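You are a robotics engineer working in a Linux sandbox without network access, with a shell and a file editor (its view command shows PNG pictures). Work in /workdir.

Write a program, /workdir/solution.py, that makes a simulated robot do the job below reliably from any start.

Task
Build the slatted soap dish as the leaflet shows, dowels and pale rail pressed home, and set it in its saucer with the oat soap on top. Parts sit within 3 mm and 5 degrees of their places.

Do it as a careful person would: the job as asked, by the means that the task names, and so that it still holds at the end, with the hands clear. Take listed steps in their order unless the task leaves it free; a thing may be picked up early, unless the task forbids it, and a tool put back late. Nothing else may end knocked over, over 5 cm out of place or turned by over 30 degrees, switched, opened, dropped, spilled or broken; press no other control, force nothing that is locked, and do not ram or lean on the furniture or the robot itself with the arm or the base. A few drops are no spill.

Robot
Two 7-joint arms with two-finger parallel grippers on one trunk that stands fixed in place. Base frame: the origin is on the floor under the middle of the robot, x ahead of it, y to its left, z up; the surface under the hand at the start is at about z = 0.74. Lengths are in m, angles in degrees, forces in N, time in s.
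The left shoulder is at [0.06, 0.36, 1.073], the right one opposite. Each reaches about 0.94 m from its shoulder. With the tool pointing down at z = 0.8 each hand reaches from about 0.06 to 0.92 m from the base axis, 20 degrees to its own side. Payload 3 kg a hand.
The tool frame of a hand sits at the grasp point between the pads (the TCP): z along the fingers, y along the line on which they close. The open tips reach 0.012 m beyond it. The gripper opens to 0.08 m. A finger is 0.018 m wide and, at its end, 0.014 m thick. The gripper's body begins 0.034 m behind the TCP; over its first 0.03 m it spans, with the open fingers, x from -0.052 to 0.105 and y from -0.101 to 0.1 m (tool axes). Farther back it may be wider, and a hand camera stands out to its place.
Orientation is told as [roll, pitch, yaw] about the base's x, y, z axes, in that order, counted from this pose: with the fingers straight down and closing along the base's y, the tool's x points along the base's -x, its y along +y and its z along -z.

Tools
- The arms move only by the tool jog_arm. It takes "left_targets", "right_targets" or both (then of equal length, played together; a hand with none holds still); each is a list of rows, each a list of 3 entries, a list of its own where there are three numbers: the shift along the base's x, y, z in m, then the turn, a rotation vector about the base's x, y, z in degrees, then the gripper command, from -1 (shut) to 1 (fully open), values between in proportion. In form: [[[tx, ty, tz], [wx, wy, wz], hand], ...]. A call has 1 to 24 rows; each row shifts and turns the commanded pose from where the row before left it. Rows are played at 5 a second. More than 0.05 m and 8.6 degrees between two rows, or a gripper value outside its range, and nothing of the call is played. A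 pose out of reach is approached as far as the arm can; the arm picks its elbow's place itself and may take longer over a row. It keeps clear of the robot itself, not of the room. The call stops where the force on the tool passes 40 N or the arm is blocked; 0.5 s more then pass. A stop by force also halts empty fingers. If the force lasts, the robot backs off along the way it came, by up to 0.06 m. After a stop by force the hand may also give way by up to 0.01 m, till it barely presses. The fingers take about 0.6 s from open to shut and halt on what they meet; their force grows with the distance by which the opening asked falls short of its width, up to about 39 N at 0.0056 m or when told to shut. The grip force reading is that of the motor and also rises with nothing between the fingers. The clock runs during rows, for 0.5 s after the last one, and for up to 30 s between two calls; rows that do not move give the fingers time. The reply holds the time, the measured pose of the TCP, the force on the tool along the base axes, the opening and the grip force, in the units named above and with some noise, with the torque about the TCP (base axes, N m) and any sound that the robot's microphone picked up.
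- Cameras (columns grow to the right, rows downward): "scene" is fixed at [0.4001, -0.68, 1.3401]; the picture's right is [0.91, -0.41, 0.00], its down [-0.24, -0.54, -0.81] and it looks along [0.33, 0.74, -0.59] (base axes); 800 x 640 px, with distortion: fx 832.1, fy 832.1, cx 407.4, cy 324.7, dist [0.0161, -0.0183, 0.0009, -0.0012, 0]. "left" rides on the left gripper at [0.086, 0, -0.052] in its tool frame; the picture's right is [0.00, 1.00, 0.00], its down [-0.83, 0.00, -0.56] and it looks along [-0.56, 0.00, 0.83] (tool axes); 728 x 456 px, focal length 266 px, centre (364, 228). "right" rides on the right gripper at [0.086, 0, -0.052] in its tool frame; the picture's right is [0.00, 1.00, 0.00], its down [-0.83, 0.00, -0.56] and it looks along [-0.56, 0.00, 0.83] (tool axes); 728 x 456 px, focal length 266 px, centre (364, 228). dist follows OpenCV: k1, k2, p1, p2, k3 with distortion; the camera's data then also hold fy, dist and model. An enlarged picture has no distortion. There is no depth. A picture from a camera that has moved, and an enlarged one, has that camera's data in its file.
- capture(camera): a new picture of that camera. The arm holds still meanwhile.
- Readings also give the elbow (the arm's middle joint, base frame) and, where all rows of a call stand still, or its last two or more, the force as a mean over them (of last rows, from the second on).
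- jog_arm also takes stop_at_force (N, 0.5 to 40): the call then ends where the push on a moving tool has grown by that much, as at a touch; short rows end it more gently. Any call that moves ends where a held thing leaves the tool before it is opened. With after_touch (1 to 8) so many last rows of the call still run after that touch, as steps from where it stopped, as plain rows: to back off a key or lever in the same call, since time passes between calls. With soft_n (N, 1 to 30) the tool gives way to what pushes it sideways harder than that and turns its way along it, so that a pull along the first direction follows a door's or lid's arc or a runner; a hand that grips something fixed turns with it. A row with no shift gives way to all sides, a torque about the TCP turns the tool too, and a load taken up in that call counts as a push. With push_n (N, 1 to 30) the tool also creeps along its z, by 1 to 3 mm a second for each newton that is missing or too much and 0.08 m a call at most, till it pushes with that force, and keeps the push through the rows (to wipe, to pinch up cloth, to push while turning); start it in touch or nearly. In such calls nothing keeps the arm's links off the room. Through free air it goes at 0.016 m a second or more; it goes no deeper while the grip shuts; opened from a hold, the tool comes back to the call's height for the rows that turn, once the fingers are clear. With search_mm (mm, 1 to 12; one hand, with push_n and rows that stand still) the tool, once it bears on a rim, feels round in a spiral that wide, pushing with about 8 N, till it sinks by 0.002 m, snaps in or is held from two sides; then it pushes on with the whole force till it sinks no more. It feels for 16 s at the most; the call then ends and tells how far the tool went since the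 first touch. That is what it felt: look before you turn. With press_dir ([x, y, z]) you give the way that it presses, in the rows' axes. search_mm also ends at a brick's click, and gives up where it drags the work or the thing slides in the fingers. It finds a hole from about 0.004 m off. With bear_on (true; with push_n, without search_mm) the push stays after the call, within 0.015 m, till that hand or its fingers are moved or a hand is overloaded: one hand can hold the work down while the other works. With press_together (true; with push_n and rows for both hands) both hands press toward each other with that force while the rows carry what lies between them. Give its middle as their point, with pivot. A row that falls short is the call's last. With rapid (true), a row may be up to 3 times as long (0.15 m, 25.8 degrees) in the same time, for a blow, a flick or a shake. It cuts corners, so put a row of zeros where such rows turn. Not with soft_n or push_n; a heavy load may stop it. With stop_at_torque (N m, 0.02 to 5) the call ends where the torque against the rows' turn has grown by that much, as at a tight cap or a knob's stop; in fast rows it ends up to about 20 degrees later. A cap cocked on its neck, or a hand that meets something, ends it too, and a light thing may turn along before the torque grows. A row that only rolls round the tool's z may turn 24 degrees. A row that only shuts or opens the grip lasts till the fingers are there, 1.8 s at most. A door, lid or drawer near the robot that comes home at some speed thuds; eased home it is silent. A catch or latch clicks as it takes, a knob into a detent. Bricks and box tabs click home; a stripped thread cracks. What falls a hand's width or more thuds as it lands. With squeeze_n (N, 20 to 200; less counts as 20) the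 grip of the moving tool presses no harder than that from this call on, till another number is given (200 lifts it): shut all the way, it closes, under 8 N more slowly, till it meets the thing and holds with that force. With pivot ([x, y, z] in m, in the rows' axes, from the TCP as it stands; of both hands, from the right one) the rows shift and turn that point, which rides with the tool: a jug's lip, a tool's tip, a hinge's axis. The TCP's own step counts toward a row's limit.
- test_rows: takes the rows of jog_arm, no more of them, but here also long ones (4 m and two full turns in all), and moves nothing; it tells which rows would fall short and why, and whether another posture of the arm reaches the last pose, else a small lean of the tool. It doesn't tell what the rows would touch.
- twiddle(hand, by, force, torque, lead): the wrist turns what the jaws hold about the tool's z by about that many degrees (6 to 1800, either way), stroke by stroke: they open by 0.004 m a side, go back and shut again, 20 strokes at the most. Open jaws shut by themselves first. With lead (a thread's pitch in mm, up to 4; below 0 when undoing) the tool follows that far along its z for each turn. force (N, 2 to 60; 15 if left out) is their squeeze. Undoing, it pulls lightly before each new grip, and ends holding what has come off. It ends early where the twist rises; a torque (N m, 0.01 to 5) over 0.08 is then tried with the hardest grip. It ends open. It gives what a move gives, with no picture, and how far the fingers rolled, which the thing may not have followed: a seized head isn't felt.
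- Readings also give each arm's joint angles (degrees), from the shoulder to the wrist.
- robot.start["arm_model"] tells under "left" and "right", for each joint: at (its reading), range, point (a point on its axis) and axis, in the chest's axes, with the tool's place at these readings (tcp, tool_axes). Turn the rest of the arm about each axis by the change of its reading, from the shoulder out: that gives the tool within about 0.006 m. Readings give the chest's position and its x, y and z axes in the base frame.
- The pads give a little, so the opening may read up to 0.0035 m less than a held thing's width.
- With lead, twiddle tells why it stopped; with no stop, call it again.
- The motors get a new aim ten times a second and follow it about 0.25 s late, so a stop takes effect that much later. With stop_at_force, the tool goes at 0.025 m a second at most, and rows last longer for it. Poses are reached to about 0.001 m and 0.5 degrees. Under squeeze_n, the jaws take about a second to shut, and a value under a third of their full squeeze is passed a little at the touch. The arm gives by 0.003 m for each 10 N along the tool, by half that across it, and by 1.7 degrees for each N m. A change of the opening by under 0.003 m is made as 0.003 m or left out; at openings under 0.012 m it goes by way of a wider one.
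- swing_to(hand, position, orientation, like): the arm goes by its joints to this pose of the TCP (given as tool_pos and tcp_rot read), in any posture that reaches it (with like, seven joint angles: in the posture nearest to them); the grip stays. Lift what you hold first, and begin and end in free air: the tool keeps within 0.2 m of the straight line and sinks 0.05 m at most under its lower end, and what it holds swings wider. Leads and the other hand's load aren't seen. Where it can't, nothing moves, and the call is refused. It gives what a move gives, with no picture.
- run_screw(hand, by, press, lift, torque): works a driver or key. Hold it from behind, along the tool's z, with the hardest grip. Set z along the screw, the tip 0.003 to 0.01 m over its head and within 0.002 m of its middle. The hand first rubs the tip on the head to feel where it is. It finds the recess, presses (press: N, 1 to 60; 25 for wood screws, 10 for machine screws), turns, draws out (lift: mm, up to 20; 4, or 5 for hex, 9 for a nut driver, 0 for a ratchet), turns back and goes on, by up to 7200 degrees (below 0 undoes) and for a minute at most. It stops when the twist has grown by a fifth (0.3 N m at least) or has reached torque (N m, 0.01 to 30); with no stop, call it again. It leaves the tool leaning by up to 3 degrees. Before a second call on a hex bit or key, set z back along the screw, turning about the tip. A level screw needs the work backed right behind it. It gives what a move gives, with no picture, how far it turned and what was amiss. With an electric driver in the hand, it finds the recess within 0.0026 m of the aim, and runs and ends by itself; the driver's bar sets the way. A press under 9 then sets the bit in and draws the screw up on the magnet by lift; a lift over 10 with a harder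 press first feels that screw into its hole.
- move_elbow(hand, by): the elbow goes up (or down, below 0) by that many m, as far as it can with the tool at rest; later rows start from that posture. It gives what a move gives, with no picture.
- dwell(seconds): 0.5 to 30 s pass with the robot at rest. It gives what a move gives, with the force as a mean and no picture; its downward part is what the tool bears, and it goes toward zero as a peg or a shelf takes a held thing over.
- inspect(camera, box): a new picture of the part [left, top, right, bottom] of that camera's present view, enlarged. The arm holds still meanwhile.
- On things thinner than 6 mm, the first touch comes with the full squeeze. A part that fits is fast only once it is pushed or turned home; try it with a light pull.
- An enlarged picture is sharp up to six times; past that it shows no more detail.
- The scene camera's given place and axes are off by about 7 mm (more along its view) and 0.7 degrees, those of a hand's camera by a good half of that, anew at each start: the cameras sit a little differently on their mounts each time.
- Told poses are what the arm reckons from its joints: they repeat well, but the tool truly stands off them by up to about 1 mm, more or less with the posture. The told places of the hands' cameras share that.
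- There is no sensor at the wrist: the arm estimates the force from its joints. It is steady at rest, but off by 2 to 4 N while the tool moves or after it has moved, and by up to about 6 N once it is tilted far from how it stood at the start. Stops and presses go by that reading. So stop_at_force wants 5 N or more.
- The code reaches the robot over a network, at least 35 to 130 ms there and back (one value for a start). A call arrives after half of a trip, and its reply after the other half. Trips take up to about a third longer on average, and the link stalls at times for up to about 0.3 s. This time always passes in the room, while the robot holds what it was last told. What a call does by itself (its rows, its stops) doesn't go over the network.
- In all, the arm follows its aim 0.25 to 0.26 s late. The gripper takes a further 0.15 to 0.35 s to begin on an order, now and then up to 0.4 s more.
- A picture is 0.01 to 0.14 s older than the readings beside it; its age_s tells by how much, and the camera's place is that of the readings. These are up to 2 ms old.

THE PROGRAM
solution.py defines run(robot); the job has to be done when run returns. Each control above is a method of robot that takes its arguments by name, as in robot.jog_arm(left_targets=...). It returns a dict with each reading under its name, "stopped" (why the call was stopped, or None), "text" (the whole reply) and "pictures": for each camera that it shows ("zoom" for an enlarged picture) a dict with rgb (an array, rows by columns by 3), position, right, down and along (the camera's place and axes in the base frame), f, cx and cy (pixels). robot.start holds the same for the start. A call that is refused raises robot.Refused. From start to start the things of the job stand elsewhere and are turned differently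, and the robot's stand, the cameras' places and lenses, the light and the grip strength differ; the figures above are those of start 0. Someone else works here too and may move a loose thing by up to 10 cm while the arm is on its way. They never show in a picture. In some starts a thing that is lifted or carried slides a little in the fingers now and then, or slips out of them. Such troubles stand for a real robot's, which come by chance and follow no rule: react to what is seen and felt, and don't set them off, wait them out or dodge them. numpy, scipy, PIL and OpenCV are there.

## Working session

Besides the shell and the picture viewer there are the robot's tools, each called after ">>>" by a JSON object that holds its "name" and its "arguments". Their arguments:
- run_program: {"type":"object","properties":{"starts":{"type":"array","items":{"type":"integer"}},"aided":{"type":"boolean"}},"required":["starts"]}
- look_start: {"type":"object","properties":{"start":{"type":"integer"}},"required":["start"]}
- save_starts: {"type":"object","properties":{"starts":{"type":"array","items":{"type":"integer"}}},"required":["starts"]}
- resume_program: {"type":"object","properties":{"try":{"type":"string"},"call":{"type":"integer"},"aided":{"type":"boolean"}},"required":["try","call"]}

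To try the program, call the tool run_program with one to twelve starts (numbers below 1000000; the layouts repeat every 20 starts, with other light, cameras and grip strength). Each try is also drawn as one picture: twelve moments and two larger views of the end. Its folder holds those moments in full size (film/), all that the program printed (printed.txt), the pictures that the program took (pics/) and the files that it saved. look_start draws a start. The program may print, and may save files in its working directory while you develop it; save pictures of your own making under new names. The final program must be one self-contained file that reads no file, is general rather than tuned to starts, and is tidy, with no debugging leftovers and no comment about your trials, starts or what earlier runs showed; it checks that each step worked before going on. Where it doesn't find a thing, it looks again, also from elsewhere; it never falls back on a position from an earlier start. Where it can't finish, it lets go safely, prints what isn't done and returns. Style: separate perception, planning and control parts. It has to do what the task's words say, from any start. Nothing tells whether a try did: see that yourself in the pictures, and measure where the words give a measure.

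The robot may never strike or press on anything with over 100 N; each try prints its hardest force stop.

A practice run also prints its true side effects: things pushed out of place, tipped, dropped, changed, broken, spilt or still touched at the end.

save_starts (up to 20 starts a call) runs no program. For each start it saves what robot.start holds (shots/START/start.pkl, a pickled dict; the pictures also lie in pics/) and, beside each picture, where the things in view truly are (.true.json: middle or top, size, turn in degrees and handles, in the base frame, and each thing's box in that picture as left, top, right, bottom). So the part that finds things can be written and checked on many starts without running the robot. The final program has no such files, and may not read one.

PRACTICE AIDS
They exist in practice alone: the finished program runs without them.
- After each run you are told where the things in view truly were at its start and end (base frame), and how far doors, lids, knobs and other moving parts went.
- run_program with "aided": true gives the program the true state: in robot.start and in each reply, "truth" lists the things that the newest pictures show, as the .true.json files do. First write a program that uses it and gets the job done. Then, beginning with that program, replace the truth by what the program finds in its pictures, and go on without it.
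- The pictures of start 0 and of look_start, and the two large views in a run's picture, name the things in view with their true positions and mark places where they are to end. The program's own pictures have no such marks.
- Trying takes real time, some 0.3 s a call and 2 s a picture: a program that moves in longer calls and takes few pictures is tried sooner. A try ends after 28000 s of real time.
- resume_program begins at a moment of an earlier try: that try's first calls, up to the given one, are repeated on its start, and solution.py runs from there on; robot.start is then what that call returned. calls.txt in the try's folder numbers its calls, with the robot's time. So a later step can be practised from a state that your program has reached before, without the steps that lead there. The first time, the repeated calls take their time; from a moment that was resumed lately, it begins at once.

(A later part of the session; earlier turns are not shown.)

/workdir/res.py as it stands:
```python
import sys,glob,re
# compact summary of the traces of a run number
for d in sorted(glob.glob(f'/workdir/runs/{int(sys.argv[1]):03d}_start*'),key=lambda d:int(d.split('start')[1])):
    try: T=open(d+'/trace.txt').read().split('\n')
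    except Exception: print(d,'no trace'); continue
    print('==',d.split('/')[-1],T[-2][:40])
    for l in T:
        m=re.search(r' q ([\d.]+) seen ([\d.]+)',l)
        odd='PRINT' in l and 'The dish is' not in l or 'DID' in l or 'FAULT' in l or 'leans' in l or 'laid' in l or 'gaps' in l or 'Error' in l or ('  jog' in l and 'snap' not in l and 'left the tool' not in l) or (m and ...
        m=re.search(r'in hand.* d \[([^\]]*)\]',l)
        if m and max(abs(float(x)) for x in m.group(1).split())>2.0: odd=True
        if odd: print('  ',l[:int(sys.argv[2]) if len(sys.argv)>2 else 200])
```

>>> {"name": "run_program", "arguments": {"starts": [30,31,32,33,34,35,36,37,38,39], "aided": true}}

```text
start 30: the program ran to its end; ended at 515 s after 330 calls; force stops 0; side effects: none; picture: runs/027_start30/film.png
truly, at the start (base frame, m): drip saucer middle [0.648, -0.227, 0.746], turned 9.0 degrees; dark rail middle [0.508, -0.015, 0.747], turned 35.0 degrees; oat soap middle [0.462, -0.199, 0.753], turned 160.0 degrees; slat dowel middle [0.535, 0.175, 0.783], turned 84.0 degrees; slat dowel middle [0.531, 0.135, 0.783], turned 84.0 degrees; slat dowel middle [0.575, 0.171, 0.783], turned 84.0 degrees; slat dowel middle [0.571, 0.131, 0.783], turned 84.0 degrees; slat dowel middle [0.615, 0.167, 0.783], turned 84.0 degrees; slat dowel middle [0.611, 0.127, 0.783], turned 84.0 degrees; pale rail middle [0.678, -0.059, 0.747], turned 1.0 degrees; rose lip balm middle [0.555, -0.382, 0.776], turned -125.0 degrees; honey lip balm middle [0.605, -0.382, 0.776], turned -25.0 degrees; dowel block middle [0.573, 0.151, 0.752], turned -96.0 degrees; mint lip balm middle [0.555, -0.428, 0.776], turned -75.0 degrees; honey lip balm middle [0.655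, -0.382, 0.776], turned -100.0 degrees; mint lip balm middle [0.605, -0.428, 0.776], turned -150.0 degrees
truly, at the end (base frame, m): drip saucer middle [0.648, -0.227, 0.746], turned 9.0 degrees; dark rail middle [0.654, -0.264, 0.758], turned -171.0 degrees; oat soap middle [0.648, -0.227, 0.775], turned -171.0 degrees; slat dowel middle [0.638, -0.229, 0.757], turned -171.0 degrees; slat dowel middle [0.696, -0.22, 0.757], turned -171.0 degrees; slat dowel middle [0.619, -0.232, 0.757], turned -172.0 degrees; slat dowel middle [0.677, -0.223, 0.757], turned -171.0 degrees; slat dowel middle [0.6, -0.236, 0.757], turned -171.0 degrees; slat dowel middle [0.658, -0.226, 0.757], turned -171.0 degrees; pale rail middle [0.642, -0.192, 0.758], turned -171.0 degrees; mint lip balm middle [0.555, -0.428, 0.776], turned -75.0 degrees; rose lip balm middle [0.555, -0.382, 0.776], turned -125.0 degrees; mint lip balm middle [0.605, -0.428, 0.776], turned -150.0 degrees; honey lip balm middle [0.605, -0.382, 0.776], turned -25.0 degrees; pouring block middle [0.605, -0.405, 0.75], turned -90.0 degrees; display stand middle [0.625, -0.59, 0.766], turned -90.0 degrees
The dish is built and lies in its saucer with the soap.

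start 31: the program ran to its end; ended at 539 s after 360 calls; force stops 0; side effects: none; picture: runs/027_start31/film.png
truly, at the start (base frame, m): drip saucer middle [0.719, 0.14, 0.746], turned 177.0 degrees; dark rail middle [0.54, 0.172, 0.747], turned -104.0 degrees; oat soap middle [0.747, -0.139, 0.753], turned 66.0 degrees; slat dowel middle [0.657, 0.319, 0.783], turned 73.0 degrees; slat dowel middle [0.646, 0.28, 0.783], turned 73.0 degrees; slat dowel middle [0.696, 0.307, 0.783], turned 73.0 degrees; slat dowel middle [0.684, 0.269, 0.783], turned 73.0 degrees; slat dowel middle [0.734, 0.295, 0.783], turned 73.0 degrees; slat dowel middle [0.722, 0.257, 0.783], turned 73.0 degrees; pale rail middle [0.636, -0.079, 0.747], turned -140.0 degrees; rose lip balm middle [0.605, -0.282, 0.776], turned -125.0 degrees; honey lip balm middle [0.655, -0.282, 0.776], turned -25.0 degrees; mint lip balm middle [0.605, -0.328, 0.776], turned -75.0 degrees; dowel block middle [0.69, 0.288, 0.752], turned -107.0 degrees
truly, at the end (base frame, m): drip saucer middle [0.719, 0.14, 0.746], turned 177.0 degrees; dark rail middle [0.722, 0.177, 0.757], turned 177.0 degrees; oat soap middle [0.719, 0.14, 0.775], turned 176.0 degrees; slat dowel middle [0.71, 0.141, 0.757], turned -3.0 degrees; slat dowel middle [0.671, 0.143, 0.757], turned -3.0 degrees; slat dowel middle [0.749, 0.138, 0.757], turned -3.0 degrees; slat dowel middle [0.69, 0.142, 0.757], turned -3.0 degrees; slat dowel middle [0.768, 0.137, 0.757], turned -3.0 degrees; slat dowel middle [0.729, 0.14, 0.757], turned -3.0 degrees; pale rail middle [0.717, 0.104, 0.757], turned 177.0 degrees; mint lip balm middle [0.605, -0.328, 0.776], turned -75.0 degrees; cap board middle [0.595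, -0.665, 0.746], turned -90.0 degrees; rose lip balm middle [0.605, -0.282, 0.776], turned -125.0 degrees; display stand middle [0.675, -0.49, 0.766], turned -90.0 degrees; mint lip balm middle [0.655, -0.328, 0.776], turned -150.0 degrees
The dish is built and lies in its saucer with the soap.

start 32: the program ran to its end; ended at 618 s after 365 calls; force stops 0; side effects: none; picture: runs/027_start32/film.png
truly, at the start (base frame, m): drip saucer middle [0.7, 0.025, 0.746], turned -102.0 degrees; dark rail middle [0.518, 0.16, 0.747], turned 8.0 degrees; oat soap middle [0.521, 0.004, 0.753], turned 145.0 degrees; slat dowel middle [0.65, 0.223, 0.783], turned 81.0 degrees; slat dowel middle [0.644, 0.184, 0.783], turned 81.0 degrees; slat dowel middle [0.69, 0.217, 0.783], turned 81.0 degrees; slat dowel middle [0.684, 0.178, 0.783], turned 81.0 degrees; slat dowel middle [0.729, 0.211, 0.783], turned 81.0 degrees; slat dowel middle [0.723, 0.171, 0.783], turned 81.0 degrees; pale rail middle [0.559, -0.206, 0.747], turned -102.0 degrees; dowel block middle [0.687, 0.197, 0.752], turned -99.0 degrees; honey lip balm middle [0.655, -0.382, 0.776], turned -25.0 degrees; rose lip balm middle [0.605, -0.382, 0.776], turned -125.0 degrees; honey lip balm middle [0.705, -0.382, 0.776], turned -100.0 degrees; leaflet middle [0.951, -0.101, 0.873], turned -82.0 degrees; mint lip balm middle [0.655, -0.428, 0.776], turned -150.0 degrees
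truly, at the end (base frame, m): drip saucer middle [0.7, 0.025, 0.746], turned -102.0 degrees; dark rail middle [0.736, 0.018, 0.757], turned -102.0 degrees; oat soap middle [0.7, 0.024, 0.775], turned 79.0 degrees; slat dowel middle [0.694, -0.003, 0.757], turned -104.0 degrees; slat dowel middle [0.69, -0.022, 0.757], turned -102.0 degrees; slat dowel middle [0.702, 0.035, 0.757], turned -103.0 degrees; slat dowel middle [0.698, 0.016, 0.757], turned -102.0 degrees; slat dowel middle [0.71, 0.073, 0.757], turned -102.0 degrees; slat dowel middle [0.706, 0.054, 0.757], turned -102.0 degrees; pale rail middle [0.664, 0.033, 0.757], turned -102.0 degrees; mint lip balm middle [0.605, -0.428, 0.776], turned -75.0 degrees; rose lip balm middle [0.605, -0.382, 0.776], turned -125.0 degrees; mint lip balm middle [0.655, -0.428, 0.776], turned -150.0 degrees; honey lip balm middle [0.655, -0.382, 0.776], turned -25.0 degrees; pouring block middle [0.655, -0.405, 0.75], turned -90.0 degrees; display stand middle [0.675, -0.59, 0.766], turned -90.0 degrees
lay the soap on the dish: the soap slipped out of the left hand
The dish is built and lies in its saucer with the soap.

start 33: the program ran to its end; ended at 497 s after 327 calls; force stops 0; side effects: none; picture: runs/027_start33/film.png
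truly, at the start (base frame, m): drip saucer middle [0.632, -0.092, 0.746], turned -119.0 degrees; dark rail middle [0.476, -0.239, 0.747], turned -9.0 degrees; oat soap middle [0.619, -0.293, 0.753], turned -62.0 degrees; slat dowel middle [0.386, 0.023, 0.783], turned 118.0 degrees; slat dowel middle [0.405, -0.012, 0.783], turned 118.0 degrees; slat dowel middle [0.422, 0.042, 0.783], turned 118.0 degrees; slat dowel middle [0.44, 0.006, 0.783], turned 118.0 degrees; slat dowel middle [0.457, 0.06, 0.783], turned 118.0 degrees; slat dowel middle [0.476, 0.025, 0.783], turned 118.0 degrees; pale rail middle [0.445, -0.355, 0.747], turned 36.0 degrees; honey lip balm middle [0.605, -0.482, 0.776], turned -100.0 degrees; honey lip balm middle [0.555, -0.482, 0.776], turned -25.0 degrees; rose lip balm middle [0.505, -0.482, 0.776], turned -125.0 degrees; rose lip balm middle [0.605, -0.528, 0.776], turned -50.0 degrees; mint lip balm middle [0.555, -0.528, 0.776], turned -150.0 degrees; mint lip balm middle [0.505, -0.528, 0.776], turned -75.0 degrees
truly, at the end (base frame, m): drip saucer middle [0.632, -0.092, 0.746], turned -119.0 degrees; dark rail middle [0.664, -0.11, 0.757], turned 61.0 degrees; oat soap middle [0.632, -0.092, 0.775], turned -119.0 degrees; slat dowel middle [0.627, -0.1, 0.757], turned 57.0 degrees; slat dowel middle [0.656, -0.049, 0.757], turned 61.0 degrees; slat dowel middle [0.618, -0.118, 0.757], turned 55.0 degrees; slat dowel middle [0.646, -0.066, 0.757], turned 61.0 degrees; slat dowel middle [0.608, -0.135, 0.757], turned -119.0 degrees; slat dowel middle [0.637, -0.083, 0.757], turned 60.0 degrees; pale rail middle [0.6, -0.074, 0.757], turned 61.0 degrees; rose lip balm middle [0.505, -0.482, 0.776], turned -125.0 degrees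; mint lip balm middle [0.505, -0.528, 0.776], turned -75.0 degrees; honey lip balm middle [0.555, -0.482, 0.776], turned -25.0 degrees; mint lip balm middle [0.555, -0.528, 0.776], turned -150.0 degrees; pouring block middle [0.555, -0.505, 0.75], turned -90.0 degrees; honey lip balm middle [0.605, -0.482, 0.776], turned -100.0 degrees
The dish is built and lies in its saucer with the soap.

start 34: the program ran to its end; ended at 588 s after 380 calls; force stops 0; side effects: none; picture: runs/027_start34/film.png
truly, at the start (base frame, m): drip saucer middle [0.631, 0.063, 0.746], turned -90.0 degrees; dark rail middle [0.528, 0.041, 0.747], turned 89.0 degrees; oat soap middle [0.607, -0.165, 0.753], turned -49.0 degrees; slat dowel middle [0.571, 0.229, 0.783], turned 108.0 degrees; slat dowel middle [0.584, 0.191, 0.783], turned 108.0 degrees; slat dowel middle [0.61, 0.241, 0.783], turned 108.0 degrees; slat dowel middle [0.622, 0.203, 0.783], turned 108.0 degrees; slat dowel middle [0.648, 0.253, 0.783], turned 108.0 degrees; slat dowel middle [0.66, 0.215, 0.783], turned 108.0 degrees; pale rail middle [0.441, 0.18, 0.747], turned 127.0 degrees; honey lip balm middle [0.555, -0.332, 0.776], turned -25.0 degrees; rose lip balm middle [0.505, -0.332, 0.776], turned -125.0 degrees; dowel block middle [0.616, 0.222, 0.752], turned -72.0 degrees; honey lip balm middle [0.605, -0.332, 0.776], turned -100.0 degrees; mint lip balm middle [0.555, -0.378, 0.776], turned -150.0 degrees; mint lip balm middle [0.505, -0.378, 0.776], turned -75.0 degrees
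truly, at the end (base frame, m): drip saucer middle [0.631, 0.063, 0.746], turned -90.0 degrees; dark rail middle [0.668, 0.062, 0.758], turned -91.0 degrees; oat soap middle [0.631, 0.063, 0.775], turned -90.0 degrees; slat dowel middle [0.632, 0.072, 0.757], turned -90.0 degrees; slat dowel middle [0.632, 0.111, 0.757], turned -90.0 degrees; slat dowel middle [0.632, 0.053, 0.757], turned -90.0 degrees; slat dowel middle [0.632, 0.092, 0.757], turned -90.0 degrees; slat dowel middle [0.631, 0.014, 0.757], turned -91.0 degrees; slat dowel middle [0.631, 0.033, 0.757], turned -91.0 degrees; pale rail middle [0.595, 0.063, 0.758], turned -91.0 degrees; mint lip balm middle [0.505, -0.378, 0.776], turned -75.0 degrees; rose lip balm middle [0.505, -0.332, 0.776], turned -125.0 degrees; mint lip balm middle [0.555, -0.378, 0.776], turned -150.0 degrees; display stand middle [0.575, -0.54, 0.766], turned -90.0 degrees; honey lip balm middle [0.555, -0.332, 0.776], turned -25.0 degrees; rose lip balm middle [0.605, -0.378, 0.776], turned -50.0 degrees
fit dowel 6: the dowel slipped out of the left hand
The dish is built and lies in its saucer with the soap.

start 35: the program ran to its end; ended at 584 s after 362 calls; force stops 0; side effects: none; picture: runs/027_start35/film.png
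truly, at the start (base frame, m): drip saucer middle [0.693, 0.008, 0.746], turned -106.0 degrees; dark rail middle [0.522, 0.089, 0.747], turned -73.0 degrees; oat soap middle [0.499, -0.108, 0.753], turned 116.0 degrees; slat dowel middle [0.601, 0.198, 0.783], turned 74.0 degrees; slat dowel middle [0.59, 0.16, 0.783], turned 74.0 degrees; slat dowel middle [0.639, 0.188, 0.783], turned 74.0 degrees; slat dowel middle [0.629, 0.149, 0.783], turned 74.0 degrees; slat dowel middle [0.678, 0.177, 0.783], turned 74.0 degrees; slat dowel middle [0.667, 0.138, 0.783], turned 74.0 degrees; pale rail middle [0.68, -0.235, 0.747], turned 145.0 degrees; rose lip balm middle [0.555, -0.382, 0.776], turned -125.0 degrees; honey lip balm middle [0.605, -0.382, 0.776], turned -25.0 degrees; honey lip balm middle [0.655, -0.382, 0.776], turned -100.0 degrees; dowel block middle [0.634, 0.168, 0.752], turned -106.0 degrees; mint lip balm middle [0.555, -0.428, 0.776], turned -75.0 degrees; mint lip balm middle [0.605, -0.428, 0.776], turned -150.0 degrees
truly, at the end (base frame, m): drip saucer middle [0.693, 0.008, 0.746], turned -106.0 degrees; dark rail middle [0.728, -0.003, 0.757], turned 73.0 degrees; oat soap middle [0.694, 0.007, 0.775], turned 74.0 degrees; slat dowel middle [0.696, 0.017, 0.757], turned -106.0 degrees; slat dowel middle [0.707, 0.054, 0.757], turned -106.0 degrees; slat dowel middle [0.685, -0.02, 0.757], turned -106.0 degrees; slat dowel middle [0.702, 0.036, 0.757], turned -106.0 degrees; slat dowel middle [0.679, -0.039, 0.757], turned -106.0 degrees; slat dowel middle [0.691, -0.002, 0.757], turned -107.0 degrees; pale rail middle [0.658, 0.018, 0.757], turned -107.0 degrees; mint lip balm middle [0.555, -0.428, 0.776], turned -75.0 degrees; rose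 lip balm middle [0.555, -0.382, 0.776], turned -125.0 degrees; mint lip balm middle [0.605, -0.428, 0.776], turned -150.0 degrees; honey lip balm middle [0.605, -0.382, 0.776], turned -25.0 degrees; pouring block middle [0.605, -0.405, 0.75], turned -90.0 degrees; display stand middle [0.625, -0.59, 0.766], turned -90.0 degrees
lay the soap on the dish: the soap is not where it was
The dish is built and lies in its saucer with the soap.

start 36: the program ran to its end; ended at 599 s after 391 calls; force stops 0; side effects: none; picture: runs/027_start36/film.png
truly, at the start (base frame, m): drip saucer middle [0.559, -0.033, 0.746], turned 161.0 degrees; dark rail middle [0.613, -0.198, 0.747], turned 162.0 degrees; oat soap middle [0.65, -0.3, 0.753], turned 70.0 degrees; slat dowel middle [0.585, 0.134, 0.783], turned 117.0 degrees; slat dowel middle [0.603, 0.098, 0.783], turned 117.0 degrees; slat dowel middle [0.621, 0.152, 0.783], turned 117.0 degrees; slat dowel middle [0.639, 0.116, 0.783], turned 117.0 degrees; slat dowel middle [0.656, 0.17, 0.783], turned 117.0 degrees; slat dowel middle [0.674, 0.134, 0.783], turned 117.0 degrees; pale rail middle [0.461, -0.234, 0.747], turned 107.0 degrees; dowel block middle [0.63, 0.134, 0.752], turned -63.0 degrees; rose lip balm middle [0.555, -0.432, 0.776], turned -125.0 degrees; honey lip balm middle [0.605, -0.432, 0.776], turned -25.0 degrees; honey lip balm middle [0.655, -0.432, 0.776], turned -100.0 degrees; mint lip balm middle [0.555, -0.478, 0.776], turned -75.0 degrees; mint lip balm middle [0.605, -0.478, 0.776], turned -150.0 degrees
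truly, at the end (base frame, m): drip saucer middle [0.559, -0.033, 0.746], turned 161.0 degrees; dark rail middle [0.572, 0.002, 0.758], turned 161.0 degrees; oat soap middle [0.559, -0.033, 0.775], turned 161.0 degrees; slat dowel middle [0.606, -0.049, 0.757], turned 162.0 degrees; slat dowel middle [0.588, -0.042, 0.757], turned 163.0 degrees; slat dowel middle [0.569, -0.036, 0.757], turned 162.0 degrees; slat dowel middle [0.551, -0.03, 0.757], turned 163.0 degrees; slat dowel middle [0.532, -0.024, 0.757], turned 162.0 degrees; slat dowel middle [0.514, -0.017, 0.757], turned -20.0 degrees; pale rail middle [0.548, -0.068, 0.758], turned -19.0 degrees; mint lip balm middle [0.555, -0.478, 0.776], turned -75.0 degrees; rose lip balm middle [0.555, -0.432, 0.776], turned -125.0 degrees; mint lip balm middle [0.605, -0.478, 0.776], turned -150.0 degrees; honey lip balm middle [0.605, -0.432, 0.776], turned -25.0 degrees; pouring block middle [0.605, -0.455, 0.75], turned -90.0 degrees; rose lip balm middle [0.655, -0.478, 0.776], turned -50.0 degrees
The dish is built and lies in its saucer with the soap.

start 37: the program ran to its end; ended at 709 s after 397 calls; force stops 0; side effects: none; picture: runs/027_start37/film.png
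truly, at the start (base frame, m): drip saucer middle [0.596, -0.099, 0.746], turned -92.0 degrees; dark rail middle [0.415, 0.064, 0.747], turned 8.0 degrees; oat soap middle [0.659, -0.281, 0.753], turned -96.0 degrees; slat dowel middle [0.537, 0.111, 0.783], turned 94.0 degrees; slat dowel middle [0.54, 0.071, 0.783], turned 94.0 degrees; slat dowel middle [0.577, 0.114, 0.783], turned 94.0 degrees; slat dowel middle [0.58, 0.074, 0.783], turned 94.0 degrees; slat dowel middle [0.617, 0.116, 0.783], turned 94.0 degrees; slat dowel middle [0.62, 0.077, 0.783], turned 94.0 degrees; pale rail middle [0.463, -0.161, 0.747], turned -86.0 degrees; honey lip balm middle [0.605, -0.482, 0.776], turned -100.0 degrees; honey lip balm middle [0.555, -0.482, 0.776], turned -25.0 degrees; dowel block middle [0.579, 0.094, 0.752], turned -86.0 degrees; rose lip balm middle [0.505, -0.482, 0.776], turned -125.0 degrees; leaflet middle [0.85, -0.168, 0.873], turned -87.0 degrees; rose lip balm middle [0.605, -0.528, 0.776], turned -50.0 degrees
truly, at the end (base frame, m): drip saucer middle [0.596, -0.099, 0.746], turned -92.0 degrees; dark rail middle [0.633, -0.1, 0.758], turned -92.0 degrees; oat soap middle [0.597, -0.098, 0.775], turned -92.0 degrees; slat dowel middle [0.597, -0.07, 0.757], turned 93.0 degrees; slat dowel middle [0.598, -0.05, 0.758], turned -92.0 degrees; slat dowel middle [0.596, -0.109, 0.757], turned -93.0 degrees; slat dowel middle [0.597, -0.089, 0.757], turned -92.0 degrees; slat dowel middle [0.595, -0.148, 0.757], turned -92.0 degrees; slat dowel middle [0.596, -0.128, 0.757], turned -92.0 degrees; pale rail middle [0.56, -0.098, 0.758], turned 88.0 degrees; rose lip balm middle [0.505, -0.482, 0.776], turned -125.0 degrees; mint lip balm middle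 [0.505, -0.528, 0.776], turned -75.0 degrees; honey lip balm middle [0.555, -0.482, 0.776], turned -25.0 degrees; mint lip balm middle [0.555, -0.528, 0.776], turned -150.0 degrees; pouring block middle [0.555, -0.505, 0.75], turned -90.0 degrees; honey lip balm middle [0.605, -0.482, 0.776], turned -100.0 degrees
lay the soap on the dish: the soap is not where it was
lay the soap on the dish: the soap came to rest on something
The dish is built and lies in its saucer with the soap.

start 38: the program ran to its end; ended at 524 s after 349 calls; force stops 0; side effects: none; picture: runs/027_start38/film.png
truly, at the start (base frame, m): drip saucer middle [0.671, -0.087, 0.746], turned -166.0 degrees; dark rail middle [0.513, -0.02, 0.747], turned -114.0 degrees; oat soap middle [0.606, -0.39, 0.753], turned 61.0 degrees; slat dowel middle [0.593, 0.118, 0.783], turned 90.0 degrees; slat dowel middle [0.593, 0.078, 0.783], turned 90.0 degrees; slat dowel middle [0.633, 0.118, 0.783], turned 90.0 degrees; slat dowel middle [0.633, 0.078, 0.783], turned 90.0 degrees; slat dowel middle [0.673, 0.118, 0.783], turned 90.0 degrees; slat dowel middle [0.673, 0.078, 0.783], turned 90.0 degrees; pale rail middle [0.707, -0.272, 0.747], turned 6.0 degrees; dowel block middle [0.633, 0.098, 0.752], turned -90.0 degrees; rose lip balm middle [0.555, -0.482, 0.776], turned -125.0 degrees; honey lip balm middle [0.605, -0.482, 0.776], turned -25.0 degrees; mint lip balm middle [0.555, -0.528, 0.776], turned -75.0 degrees; honey lip balm middle [0.655, -0.482, 0.776], turned -100.0 degrees; mint lip balm middle [0.605, -0.528, 0.776], turned -150.0 degrees
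truly, at the end (base frame, m): drip saucer middle [0.671, -0.087, 0.746], turned -166.0 degrees; dark rail middle [0.68, -0.123, 0.758], turned 13.0 degrees; oat soap middle [0.672, -0.087, 0.775], turned 13.0 degrees; slat dowel middle [0.681, -0.085, 0.757], turned -166.0 degrees; slat dowel middle [0.719, -0.076, 0.757], turned -167.0 degrees; slat dowel middle [0.662, -0.089, 0.757], turned -167.0 degrees; slat dowel middle [0.7, -0.08, 0.757], turned -167.0 degrees; slat dowel middle [0.624, -0.098, 0.757], turned -167.0 degrees; slat dowel middle [0.643, -0.094, 0.757], turned -166.0 degrees; pale rail middle [0.663, -0.051, 0.758], turned -167.0 degrees; rose lip balm middle [0.555, -0.482, 0.776], turned -125.0 degrees; mint lip balm middle [0.555, -0.528, 0.776], turned -75.0 degrees; honey lip balm middle [0.605, -0.482, 0.776], turned -25.0 degrees; mint lip balm middle [0.605, -0.528, 0.776], turned -150.0 degrees; pouring block middle [0.605, -0.505, 0.75], turned -90.0 degrees; honey lip balm middle [0.655, -0.482, 0.776], turned -100.0 degrees
The dish is built and lies in its saucer with the soap.

start 39: the program ran to its end; ended at 585 s after 380 calls; force stops 0; side effects: none; picture: runs/027_start39/film.png
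truly, at the start (base frame, m): drip saucer middle [0.696, 0.026, 0.746], turned 109.0 degrees; dark rail middle [0.508, 0.138, 0.747], turned -99.0 degrees; oat soap middle [0.585, -0.125, 0.753], turned 150.0 degrees; slat dowel middle [0.604, 0.215, 0.783], turned 94.0 degrees; slat dowel middle [0.606, 0.175, 0.783], turned 94.0 degrees; slat dowel middle [0.644, 0.218, 0.783], turned 94.0 degrees; slat dowel middle [0.646, 0.178, 0.783], turned 94.0 degrees; slat dowel middle [0.684, 0.22, 0.783], turned 94.0 degrees; slat dowel middle [0.686, 0.18, 0.783], turned 94.0 degrees; pale rail middle [0.702, -0.231, 0.747], turned 17.0 degrees; rose lip balm middle [0.605, -0.382, 0.776], turned -125.0 degrees; honey lip balm middle [0.655, -0.382, 0.776], turned -25.0 degrees; honey lip balm middle [0.705, -0.382, 0.776], turned -100.0 degrees; mint lip balm middle [0.605, -0.428, 0.776], turned -75.0 degrees; mint lip balm middle [0.655, -0.428, 0.776], turned -150.0 degrees; pouring block middle [0.655, -0.405, 0.75], turned -90.0 degrees
truly, at the end (base frame, m): drip saucer middle [0.696, 0.026, 0.746], turned 109.0 degrees; dark rail middle [0.73, 0.038, 0.757], turned 109.0 degrees; oat soap middle [0.695, 0.025, 0.775], turned 109.0 degrees; slat dowel middle [0.686, 0.054, 0.757], turned -71.0 degrees; slat dowel middle [0.679, 0.072, 0.757], turned -71.0 degrees; slat dowel middle [0.698, 0.017, 0.757], turned -71.0 degrees; slat dowel middle [0.692, 0.035, 0.757], turned -71.0 degrees; slat dowel middle [0.711, -0.02, 0.757], turned -71.0 degrees; slat dowel middle [0.705, -0.002, 0.757], turned -71.0 degrees; pale rail middle [0.661, 0.014, 0.757], turned -71.0 degrees; mint lip balm middle [0.605, -0.428, 0.776], turned -75.0 degrees; rose lip balm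 middle [0.605, -0.382, 0.776], turned -125.0 degrees; mint lip balm middle [0.655, -0.428, 0.776], turned -150.0 degrees; honey lip balm middle [0.655, -0.382, 0.776], turned -25.0 degrees; pouring block middle [0.655, -0.405, 0.75], turned -90.0 degrees; display stand middle [0.675, -0.59, 0.766], turned -90.0 degrees
fit dowel 1: the dowel slipped out of the left hand
The dish is built and lies in its saucer with the soap.
```

```bash
cd /workdir && python3 res.py 27 170 | cut -c1-175 | head -120
```

```text
== 027_start30 [330 515s] cpu 30.141964715
   [219 338s]   leans [-0.2  0.1 -0.1  0.1 -0.2 -0.1] [ 0.4 -0.2 -0.3  0.   0.2 -0.1] [1.  0.9 0.9 1.  1.  0.9]
   [251 386s]   gaps [0.3 0.3] 0.99
   [274 437s]   DID hand_over []
   [297 468s]   laid [0.0007 0.4945] [ 0.1896 28.9997]
   [326 508s]   laid [0.0006 0.339 ] [0.0009 0.4663]
== 027_start31 [360 539s] cpu 26.868589668
   [220 316s]   leans [ 0.2 -0.1 -0.   0.2 -0.1 -0.1] [ 0.  -0.1 -0.1 -0.2  0.1 -0.1] [1. 1. 1. 1. 1. 1.]
   [258 372s]   gaps [0.  0.1] 1.0
   [278 412s]   DID hand_over []
   [284 425s]   locate saucer v 41 [0.7193 0.1404 0.7465] -3.4 d [-0.4 -0.  -0.2] q 0.56 seen 0.71
   [303 446s]   laid [0.0009 0.2011] [ 0.2811 69.0091]
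   [324 483s]   DID move_aside ['soap']
   [357 532s]   laid [0.0008 0.213 ] [0.0002 0.4181]
== 027_start32 [365 618s] cpu 67.416497656
   [211 326s]   leans [ 0.5 -0.   0.2 -0.4  0.5 -0. ] [ 0.  -0.   0.1 -0.  -0.1  0. ] [1.  1.  1.  1.  1.  0.9]
   [223 354s]   in hand pale rail v 34 [ 0.9 -0.5 11.6] d [ 0.7 -0.2  4.   0.  -0.1 -0.1] q 1.0 seen 0.82
   [251 395s]   gaps [0.2 0.2] 1.0
   [271 436s]   DID hand_over []
   [296 473s]   laid [0.0005 0.2071] [ 0.1812 66.8363]
   [307 492s] PRINT lay the soap on the dish: the soap slipped out of the left hand
   [318 513s]   DID look_again []
   [326 561s]   laid [0.0005 0.1583] [ 0.186  59.5929]
   [361 608s]   laid [0.0007 0.1661] [0.0011 0.6287]
== 027_start33 [327 497s] cpu 33.451591022
   [208 323s]   leans [ 0.5  0.4  0.3  0.4  0.  -0.2] [-0.3  0.1  0.  -0.5 -0.2 -0.4] [1. 1. 1. 1. 1. 1.]
   [221 343s]   in hand pale rail v 35 [-0.  -0.7 10.8] d [-0.  -0.   3.  -0.  -0.1  0. ] q 1.0 seen 0.83
   [246 374s]   gaps [-0. -0.] 0.99
   [268 416s]   DID hand_over []
   [297 453s]   laid [0.0004 0.1732] [ 0.2024 57.2926]
   [324 490s]   laid [0.0004 0.1229] [0.0003 0.1646]
== 027_start34 [380 588s] cpu 30.372582185
   [197 296s] PRINT fit dowel 6: the dowel slipped out of the left hand
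   [209 318s]   DID look_again []
   [221 346s]   in hand dowel v 35 [ 2.7 -0.8 24.2] d [ 3.  -0.1 -0.1  0.2  6.7 -0. ] q 1.0 seen 0.84
   [244 374s]   leans [-0.   0.1  0.3 -0.   0.1 -0.3] [ 0.1 -0.1 -0.1 -0.2 -0.1 -0.1] [1. 1. 1. 1. 1. 1.]
   [279 421s]   gaps [ 0.2 -0.1] 1.0
   [298 455s]   DID hand_over []
   [315 479s]   DID put_away []
   [345 524s]   laid [0.0013 0.3983] [ 0.2293 41.6764]
   [376 579s]   laid [0.0012 0.2745] [0.0007 0.7652]
== 027_start35 [362 584s] cpu 74.19939783699999
   [221 320s]   leans [ 0.2  0.1  0.3 -0.1 -0.1 -0.1] [-0.2  0.2 -0.1 -0.2 -0.1 -0.1] [1. 1. 1. 1. 1. 1.]
   [257 373s]   gaps [ 0. -0.] 0.99
   [278 413s]   DID hand_over []
   [305 458s]   laid [0.0004 0.2815] [ 0.2255 42.4112]
   [310 466s]   locate soap v 43 [ 0.4999 -0.1083  0.753 ] -63.9 d [0. 0. 0.] q 0.0 seen 1.0
   [310 466s]   locate soap v 43 [ 0.4999 -0.1083  0.753 ] -63.9 d [0. 0. 0.] q 0.0 seen 1.0
   [310 466s] PRINT lay the soap on the dish: the soap is not where it was
   [322 490s]   DID look_again []
   [329 536s]   laid [0.0004 0.4775] [ 0.151  39.4386]
   [359 576s]   laid [0.0004 0.3363] [0.0007 0.8486]
== 027_start36 [391 599s] cpu 29.931183968
   [58 128s]   DID move_aside ['dark rail']
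   [236 362s]   leans [ 0.1  0.2  0.4 -0.1  0.  -0.3] [ 0.2  0.3 -0.   0.   0.   0.2] [1. 1. 1. 1. 1. 1.]
   [273 423s]   gaps [-0.2  0.3] 0.98
   [295 465s]   DID hand_over []
   [301 475s]   locate saucer v 43 [ 0.5584 -0.0331  0.7465] -18.7 d [ 0.4 -0.1  0.1] q 0.57 seen 0.7
   [301 475s]   locate saucer v 43 [ 0.5584 -0.0331  0.7465] -18.7 d [ 0.4 -0.1  0.1] q 0.57 seen 0.7
   [315 492s]   laid [0.0012 0.071 ] [ 0.2829 89.1237]
   [352 553s]   laid [0.001 0.008] [0.003  0.1323]
   [388 593s]   laid [0.0011 0.0163] [0.0008 0.1745]
== 027_start37 [397 709s] cpu 120.666933907
   [222 358s]   leans [-0.9  0.1 -0.3  0.1 -0.2 -0. ] [-0.3  0.   0.2  0.1 -0.1 -0. ] [1. 1. 1. 1. 1. 1.]
   [258 419s]   gaps [0.1 0.2] 1.0
   [281 463s]   DID hand_over []
   [308 505s]   laid [0.0004 0.1882] [0.1938 4.6204]
   [313 512s]   locate soap v 43 [ 0.656  -0.2815  0.753 ] 83.2 d [-2.6 -0.5 -0.5] q 0.01 seen 1.0
   [313 512s]   locate soap v 43 [ 0.6637 -0.2896  0.753 ] 80.3 d [ 5.1 -8.7 -3.4] q 0.07 seen 1.0
   [313 512s] PRINT lay the soap on the dish: the soap is not where it was
   [324 532s]   DID look_again []
   [329 570s]   laid [0.0003 0.1993] [0.2563 4.4943]
   [355 607s] PRINT lay the soap on the dish: the soap came to rest on something
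   [367 630s]   DID look_again []
   [371 668s]   laid [0.0005 0.0979] [ 0.5397 87.8946]
   [377 681s]   in hand soap v 57 [ 1.   0.3 22.6] d [-0.1 -0.  10.6 -0.  -1.   0. ] q 0.97 seen 0.71
   [394 702s]   laid [0.0003 0.2942] [0.0013 0.665 ]
== 027_start38 [349 524s] cpu 27.318541129
   [221 330s]   leans [ 0.1 -0.2 -0.1  0.1  0.1  0.1] [-0.1  0.2  0.  -0.   0.1 -0.1] [1. 1. 1. 1. 1. 1.]
   [256 388s]   gaps [0.3 0.2] 1.0
   [277 424s]   DID hand_over []
   [301 455s]   laid [0.0003 0.038 ] [ 0.3107 47.7989]
   [316 478s]   DID drag_clear ['soap']
   [316 478s]   DID make_room ['soap']
   [316 478s]   DID move_aside ['soap']
   [346 518s]   laid [0.0002 0.0648] [0.0008 0.0946]
== 027_start39 [380 585s] cpu 30.343272220000003
   [45 105s] PRINT fit dowel 1: the dowel slipped out of the left hand
   [57 127s]   DID look_again []
   [221 346s]   in hand dowel v 37 [ 2.8  0.  23.9] d [ 2.6 -0.3 -0.5 -0.1  1.5  0. ] q 0.97 seen 0.84
   [249 379s]   leans [ 1.2  0.1  0.   0.2 -0.2 -0.1] [-0.3 -0.1 -0.1  0.5 -0.1 -0. ] [1. 1. 1. 1. 1. 1.]
   [264 402s]   DID press_dowel [np.int64(0), array([ 0.0012, -0.0002])]
   [267 408s]   leans [ 0.5 -0.   0.1  0.1 -0.1 -0. ] [ 0.8 -0.2 -0.1  0.5 -0.1  0. ] [1. 1. 1. 1. 1. 1.]
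   [307 467s]   gaps [ 0.3 -0. ] 0.99
   [326 505s]   DID hand_over []
   [349 538s]   laid [0.0005 0.0218] [ 0.189  40.9928]
   [376 575s]   laid [0.0006 0.0167] [0.0008 0.1628]
```

```bash
cd /workdir && grep -n "" runs/027_start37/trace.txt | tail -62 | cut -c1-220
```

```text
93:[285 474s]   in hand dark rail v 40 [ 0.5  0.8 18.7] d [-0.3  0.6  0.4  0.1  0.1 -0.1] q 0.85 seen 2.81
94:[285 474s]   locate saucer v 40 [ 0.5954 -0.0989  0.7465] 88.1 d [-0.1 -0.1  0.1] q 0.84 seen 0.71
95:[285 474s]   locate saucer v 40 [ 0.5954 -0.0989  0.7465] 88.1 d [-0.1 -0.1  0.1] q 0.83 seen 0.71
96:[287 478s]   in hand dark rail v 41 [ 0.4  0.9 18.5] d [-0.1  0.1 -0.2  0.1  0.1 -0. ] q 0.85 seen 2.8
97:[287 478s]   locate saucer v 41 [ 0.5955 -0.0988  0.7465] 88.2 d [0. 0. 0.] q 0.72 seen 0.71
98:[287 478s]   locate saucer v 41 [ 0.5955 -0.0988  0.7465] 88.2 d [0. 0. 0.] q 0.67 seen 0.71
99:[300 496s]   press 2.0:1(-0.1,-0.2) 0.8:3(0.3,-0.2) 0.7:6(0.4,-0.2)
100:[308 505s]   locate saucer v 42 [ 0.5956 -0.0988  0.7465] 88.1 d [ 0.2  0.  -0. ] q 0.76 seen 0.96
101:[308 505s]   locate saucer v 42 [ 0.5956 -0.0988  0.7465] 88.1 d [ 0.2  0.  -0.1] q 0.76 seen 0.96
102:[308 505s]   locate dark rail v 42 [ 0.6324 -0.0999  0.757 ] 88.3 d [ 0.2  0.2 -0.2] q 0.85 seen 4.0
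103:[308 505s]   laid [0.0004 0.1882] [0.1938 4.6204]
104:[313 512s]   locate soap v 43 [ 0.656  -0.2815  0.753 ] 83.2 d [-2.6 -0.5 -0.5] q 0.01 seen 1.0
105:[313 512s]   locate soap v 43 [ 0.6637 -0.2896  0.753 ] 80.3 d [ 5.1 -8.7 -3.4] q 0.07 seen 1.0
106:[313 512s] PRINT lay the soap on the dish: the soap is not where it was
107:[318 521s]   elbow right [ 30. -45. -36. 153. -27.  68.  13.] -> [  9. -38. -18. 154. -12.  63.   1.] [ 0.0002  0.0005 -0.0003] 1.5
108:[321 527s]   elbow right [ 31.  -9. -36. 132.  -6.  56. -91.] -> [ 31.  -9. -36. 132.  -6.  56. -91.] [ 0.      0.     -0.0001] 1.1
109:[324 532s]   search block (array([0.5771, 0.0944, 0.752 ]), 4, array([0., 0., 1.]))
110:[324 532s]   search saucer (array([ 0.5953, -0.0987,  0.7465]), 88, array([0., 0., 1.]))
111:[324 532s]   search dark rail (array([ 0.6321, -0.0989,  0.757 ]), 88, array([ 0., -1.,  0.]))
112:[324 532s]   search soap (array([ 0.6328, -0.3516,  0.753 ]), 84, array([0., 0., 1.]))
113:[324 532s]   DID look_again []
114:[325 563s]   elbow right [  39.    2.  -32.  122.    1.   57. -163.] -> [  39.    2.  -32.  122.    1.   57. -163.] [0. 0. 0.] 1.0
115:[329 570s]   locate saucer v 48 [ 0.5956 -0.0989  0.7465] 88.1 d [-0.  -0.1  0. ] q 0.74 seen 0.97
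116:[329 570s]   locate saucer v 48 [ 0.5956 -0.0989  0.7465] 88.1 d [-0.  -0.1  0. ] q 0.74 seen 0.97
117:[329 570s]   locate dark rail v 48 [ 0.6324 -0.1     0.757 ] 88.3 d [-0.  -0.1  0. ] q 0.86 seen 4.01
118:[329 570s]   laid [0.0003 0.1993] [0.2563 4.4943]
119:[330 572s]   elbow right [ 56.  32. -29. 115.  24.  39. -77.] -> [ 48.  30. -21. 116.  17.  38. -72.] [0.0001 0.     0.0003] 1.1
120:[335 579s]   locate soap v 49 [ 0.6326 -0.3517  0.753 ] 83.9 d [-0.2 -0.1  0.1] q 1.0 seen 1.0
121:[338 585s]   take right soap [ 0.6327 -0.351   0.7651] yaw 84 op 0.0496 22.3
122:[338 585s]   elbow right [  23.   37.  -20.  119.   26.   28. -101.] -> [ 13.  36. -11. 120.  14.  26. -93.] [-0.0001  0.0002  0.0001] 1.2
123:[343 592s]   in hand soap v 50 [ 0.7  0.5 12. ] d [ 0.1  0.5 -0.1  0.  -0.2 -0.1] q 0.99 seen 0.64
124:[343 592s]   locate dark rail v 50 [ 0.6326 -0.0998  0.757 ] 88.1 d [ 0.2  0.2 -0.3] q 0.89 seen 1.93
125:[345 594s]   in hand soap v 51 [ 1.1  0.3 12. ] d [ 0.3 -0.1  0.   0.  -0.  -0. ] q 1.0 seen 0.6
126:[345 594s]   locate dark rail v 51 [ 0.6329 -0.1001  0.757 ] 87.9 d [ 0.3 -0.3 -0.2] q 0.73 seen 1.71
127:[345 594s]   locate dark rail v 51 [ 0.6329 -0.1001  0.757 ] 87.9 d [ 0.3 -0.3 -0.2] q 0.73 seen 1.71
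128:[354 606s]   press 4.1:9(-0.2,0.1)
129:[355 607s] PRINT lay the soap on the dish: the soap came to rest on something
130:[359 616s]   elbow left [ -3.  -5.  49. 124.   4.  59.  44.] -> [ -3.  -5.  49. 124.   4.  59.  44.] [0.0001 0.0002 0.    ] 1.0
131:[362 620s]   elbow left [ -5. -35.  24. 151.  15.  63.   8.] -> [  3. -33.  17. 151.  10.  62.  12.] [0.     0.0001 0.    ] 1.2
132:[367 630s]   search block (array([0.578 , 0.0939, 0.752 ]), 4, array([0., 0., 1.]))
133:[367 630s]   search saucer (array([ 0.596 , -0.0984,  0.7465]), 88, array([0., 0., 1.]))
134:[367 630s]   search dark rail (array([ 0.6328, -0.1006,  0.757 ]), -92, array([-0.,  1.,  0.]))
135:[367 630s]   DID look_again []
136:[371 668s]   locate saucer v 56 [ 0.5953 -0.0991  0.7465] 88.1 d [-0.3 -0.1 -0. ] q 0.88 seen 0.97
137:[371 668s]   locate dark rail v 56 [ 0.632  -0.1007  0.757 ] 88.2 d [-0.9 -0.6  0.3] q 0.91 seen 4.09
138:[371 668s]   laid [0.0005 0.0979] [ 0.5397 87.8946]
139:[373 674s]   elbow right [ -2. -38. -20. 151. -13.  66. -12.] -> [ -4. -38. -18. 151. -12.  66. -14.] [ 0.      0.     -0.0002] 1.1
140:[377 681s]   in hand soap v 57 [ 1.   0.3 22.6] d [-0.1 -0.  10.6 -0.  -1.   0. ] q 0.97 seen 0.71
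141:[377 681s]   locate dark rail v 57 [ 0.6327 -0.0999  0.757 ] 88.2 d [0.7 0.8 0. ] q 0.89 seen 2.03
142:[379 683s]   in hand soap v 58 [ 1.2  0.7 22.7] d [ 0.2  0.4  0.1 -0.   0.  -0.1] q 0.97 seen 0.61
143:[379 683s]   locate dark rail v 58 [ 0.6324 -0.1     0.757 ] 88.1 d [-0.3 -0.1 -0.1] q 0.84 seen 2.05
144:[379 683s]   locate dark rail v 58 [ 0.6324 -0.1     0.757 ] 88.1 d [-0.3 -0.1 -0.1] q 0.84 seen 2.05
145:[381 686s]   in hand soap v 59 [ 0.9  0.4 22.7] d [-0.3 -0.4 -0.   0.  -0.1 -0. ] q 1.0 seen 0.6
146:[381 686s]   locate dark rail v 59 [ 0.6328 -0.1001  0.757 ] 88.1 d [ 0.4 -0.1 -0. ] q 0.85 seen 1.9
147:[381 686s]   locate dark rail v 59 [ 0.6328 -0.1001  0.757 ] 88.1 d [ 0.4 -0.1 -0. ] q 0.85 seen 1.9
148:[386 693s]   press 1.0:0(-0.1,0.5) 0.7:3(0.1,0.7) 0.6:6(0.2,0.7)
149:[394 702s]   locate saucer v 60 [ 0.5956 -0.099   0.7465] 88.2 d [0.3 0.  0.1] q 0.9 seen 0.89
150:[394 702s]   locate dark rail v 60 [ 0.6324 -0.1002  0.757 ] 88.5 d [-0.4 -0.2  0.4] q 0.92 seen 1.43
151:[394 702s]   locate soap v 60 [ 0.5962 -0.098   0.775 ] 87.8 d [-0.2 -0.3 -0.2] q 1.0 seen 0.51
152:[394 702s]   laid [0.0003 0.2942] [0.0013 0.665 ]
153:[397 709s] PRINT The dish is built and lies in its saucer with the soap.
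154:[397 709s] cpu 120.666933907
```

```bash
cd /workdir && cat exp/fault.py && for d in runs/0*_start*; do f=$d/trace.txt; [ -f $f ] || continue; if ! grep -q FAULT $f; then grep -B3 -h "slipped out" $f | grep -E "jog|slipped|take" | cut -c1-170 | sed "s|^|$(basename $d) |"; fi; done | head -70
```

```text
# ---- fault injection: let go of loads during level travel
import random
_CH={'dowel':0.0,'pale rail':0.9,'upright':0.0,'flat':0.9,'soap':0.9}
_MAXF={'dowel':1}
_CNT=Counter(); _RNG=[None]
_mv=Hand.move
def _fmove(h,*w,**k):
    if _RNG[0] is None: _RNG[0]=random.Random(str(h.robot.start['left_tool_pos'])+str(h.robot.start['pictures']['left']['position']))
    if h.load and len(w)>1:
        kind=h.load.name
        if kind=='dark rail' and 'pale rail' in h.load.fitted: kind='upright' if upright(h.held) else 'flat'
        if _CNT[kind]<_MAXF.get(kind,1) and (kind!='dowel' or upright(h.held)) and _RNG[0].random()<_CH.get(kind,0):
            _CNT[kind]+=1
            rows=h.rows(list(w),0.22)[:20]; n=_RNG[0].randrange(0,max(1,len(rows)-1)) if kind!='upright' else 0
            rows=rows[:n+3]
            g=2*(h.opening+0.012)/0.08-1
            a=max(0,n-1)
            rows=[[r[0],r[1],g if i>=a else r[2]] for i,r in enumerate(rows)]+[[[0,0,0],[0,0,0],g]]*2
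            h.play(rows); h.rest(); h.rest()
            L('FAULT',kind,n,place(h.pose)); _print('FAULT',kind)
            h.check_load()
    return _mv(h,*w,**k)
Hand.move=_fmove
015_start3     raise Trouble(f"the {self.load.name} slipped out of the {self.side} hand")
015_start3 <run_path>.Trouble: the dowel slipped out of the left hand
015_start5     raise Trouble(f"the {self.load.name} slipped out of the {self.side} hand")
015_start5 <run_path>.Trouble: the dowel slipped out of the right hand
015_start7     raise Trouble(f"the {self.load.name} slipped out of the {self.side} hand")
015_start7 <run_path>.Trouble: the dowel slipped out of the left hand
015_start9     raise Trouble(f"the {self.load.name} slipped out of the {self.side} hand")
015_start9 <run_path>.Trouble: the dowel slipped out of the left hand
019_start3 [356 608s]   jog right [ 0.7    -0.0118  0.7961] op 0.0143 F [0.8, -1.7, 0.4]  ['right hand out of reach, approached as far as the arm can: row 5 (row 5: joint 1, 2 at it
019_start3 [359 612s]   jog right [ 0.6577 -0.0767  0.8499] op 0.0 F [0.3, -1.8, 1.0] stopped in row 4 (right hand): the held thing left the tool; the commanded pose is now the meas
019_start3 [360 613s] PRINT lay the dish in the saucer: the dark rail slipped out of the right hand
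021_start14 [179 280s]   take left dowel [0.6473 0.2541 0.8071] yaw -75 op 0.0099 35.3
021_start14 [180 281s]   jog left [0.6474 0.2542 0.8651] op 0.0 F [0.9, -1.3, -1.9] stopped in row 4 (left hand): the held thing left the tool; the commanded pose is now the measured
021_start14 [181 282s] PRINT fit dowel 6: the dowel slipped out of the left hand
021_start15 [103 180s]   take left dowel [0.6023 0.1988 0.8063] yaw -45 op 0.0098 39.8
021_start15 [104 181s]   jog left [0.6016 0.1989 0.8659] op 0.0 F [-1.0, 0.9, -0.1] stopped in row 4 (left hand): the held thing left the tool; the commanded pose is now the measured
021_start15 [105 182s] PRINT fit dowel 3: the dowel slipped out of the left hand
021_start17 [336 527s]   take right soap [ 0.6586 -0.2798  0.7643] yaw 83 op 0.0498 22.3
021_start17 [337 528s]   jog right [ 0.6586 -0.2802  0.8401] op 0.0428 F [-2.2, -1.0, -1.0] stopped in row 5 (right hand): the held thing left the tool; the commanded pose is now the
021_start17 [338 530s] PRINT lay the soap on the dish: the soap slipped out of the right hand
021_start19 [103 181s]   take left dowel [0.647  0.1768 0.8066] yaw -45 op 0.0099 35.6
021_start19 [104 183s]   jog left [0.6467 0.177  0.8631] op 0.0 F [-0.1, -1.1, -0.9] stopped in row 4 (left hand): the held thing left the tool; the commanded pose is now the measure
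021_start19 [105 184s] PRINT fit dowel 3: the dowel slipped out of the left hand
021_start9 [75 142s]   take left dowel [0.4899 0.2485 0.8067] yaw -45 op 0.0101 29.6
021_start9 [76 143s]   jog left [0.4894 0.2484 0.8635] op 0.0 F [0.9, -0.3, -1.7] stopped in row 4 (left hand): the held thing left the tool; the commanded pose is now the measured 
021_start9 [77 144s] PRINT fit dowel 2: the dowel slipped out of the left hand
021_start9 [126 223s]   take left dowel [0.528  0.2067 0.8068] yaw -45 op 0.0097 29.9
021_start9 [128 226s]   jog left [0.4682 0.1722 0.8656] op 0.0 F [1.6, 0.4, 0.9] stopped in row 4 (left hand): the held thing left the tool; the commanded pose is now the measured o
021_start9 [129 227s] PRINT fit dowel 3: the dowel slipped out of the left hand
026_start21 [249 382s]   take right pale rail [ 0.6195 -0.3     0.755 ] yaw -220 op 0.0248 33.1
026_start21 [250 383s]   jog right [ 0.6202 -0.2996  0.831 ] op 0.0 F [-1.0, 0.0, -1.1] stopped in row 5 (right hand): the held thing left the tool; the commanded pose is now the mea
026_start21 [251 385s] PRINT fit the pale rail: the pale rail slipped out of the right hand
027_start32 [304 487s]   take left soap [0.5207 0.0042 0.7653] yaw -35 op 0.0497 21.4
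027_start32 [306 490s]   jog left [0.5201 0.0043 0.8496] op 0.0437 F [0.3, -0.2, -1.6] stopped in row 5 (left hand): the held thing left the tool; the commanded pose is now the measu
027_start32 [307 492s] PRINT lay the soap on the dish: the soap slipped out of the left hand
027_start34 [195 293s]   take left dowel [0.6456 0.2524 0.8061] yaw -75 op 0.0099 41.1
027_start34 [196 295s]   jog left [0.6459 0.2526 0.8654] op 0.0 F [-0.1, -0.1, -0.4] stopped in row 4 (left hand): the held thing left the tool; the commanded pose is now the measure
027_start34 [197 296s] PRINT fit dowel 6: the dowel slipped out of the left hand
027_start39 [43 103s]   take left dowel [0.6059 0.1754 0.8075] yaw -45 op 0.01 28.8
027_start39 [44 104s]   jog left [0.6059 0.1758 0.8647] op 0.0 F [0.3, 2.6, -0.4] stopped in row 4 (left hand): the held thing left the tool; the commanded pose is now the measured o
027_start39 [45 105s] PRINT fit dowel 1: the dowel slipped out of the left hand
```

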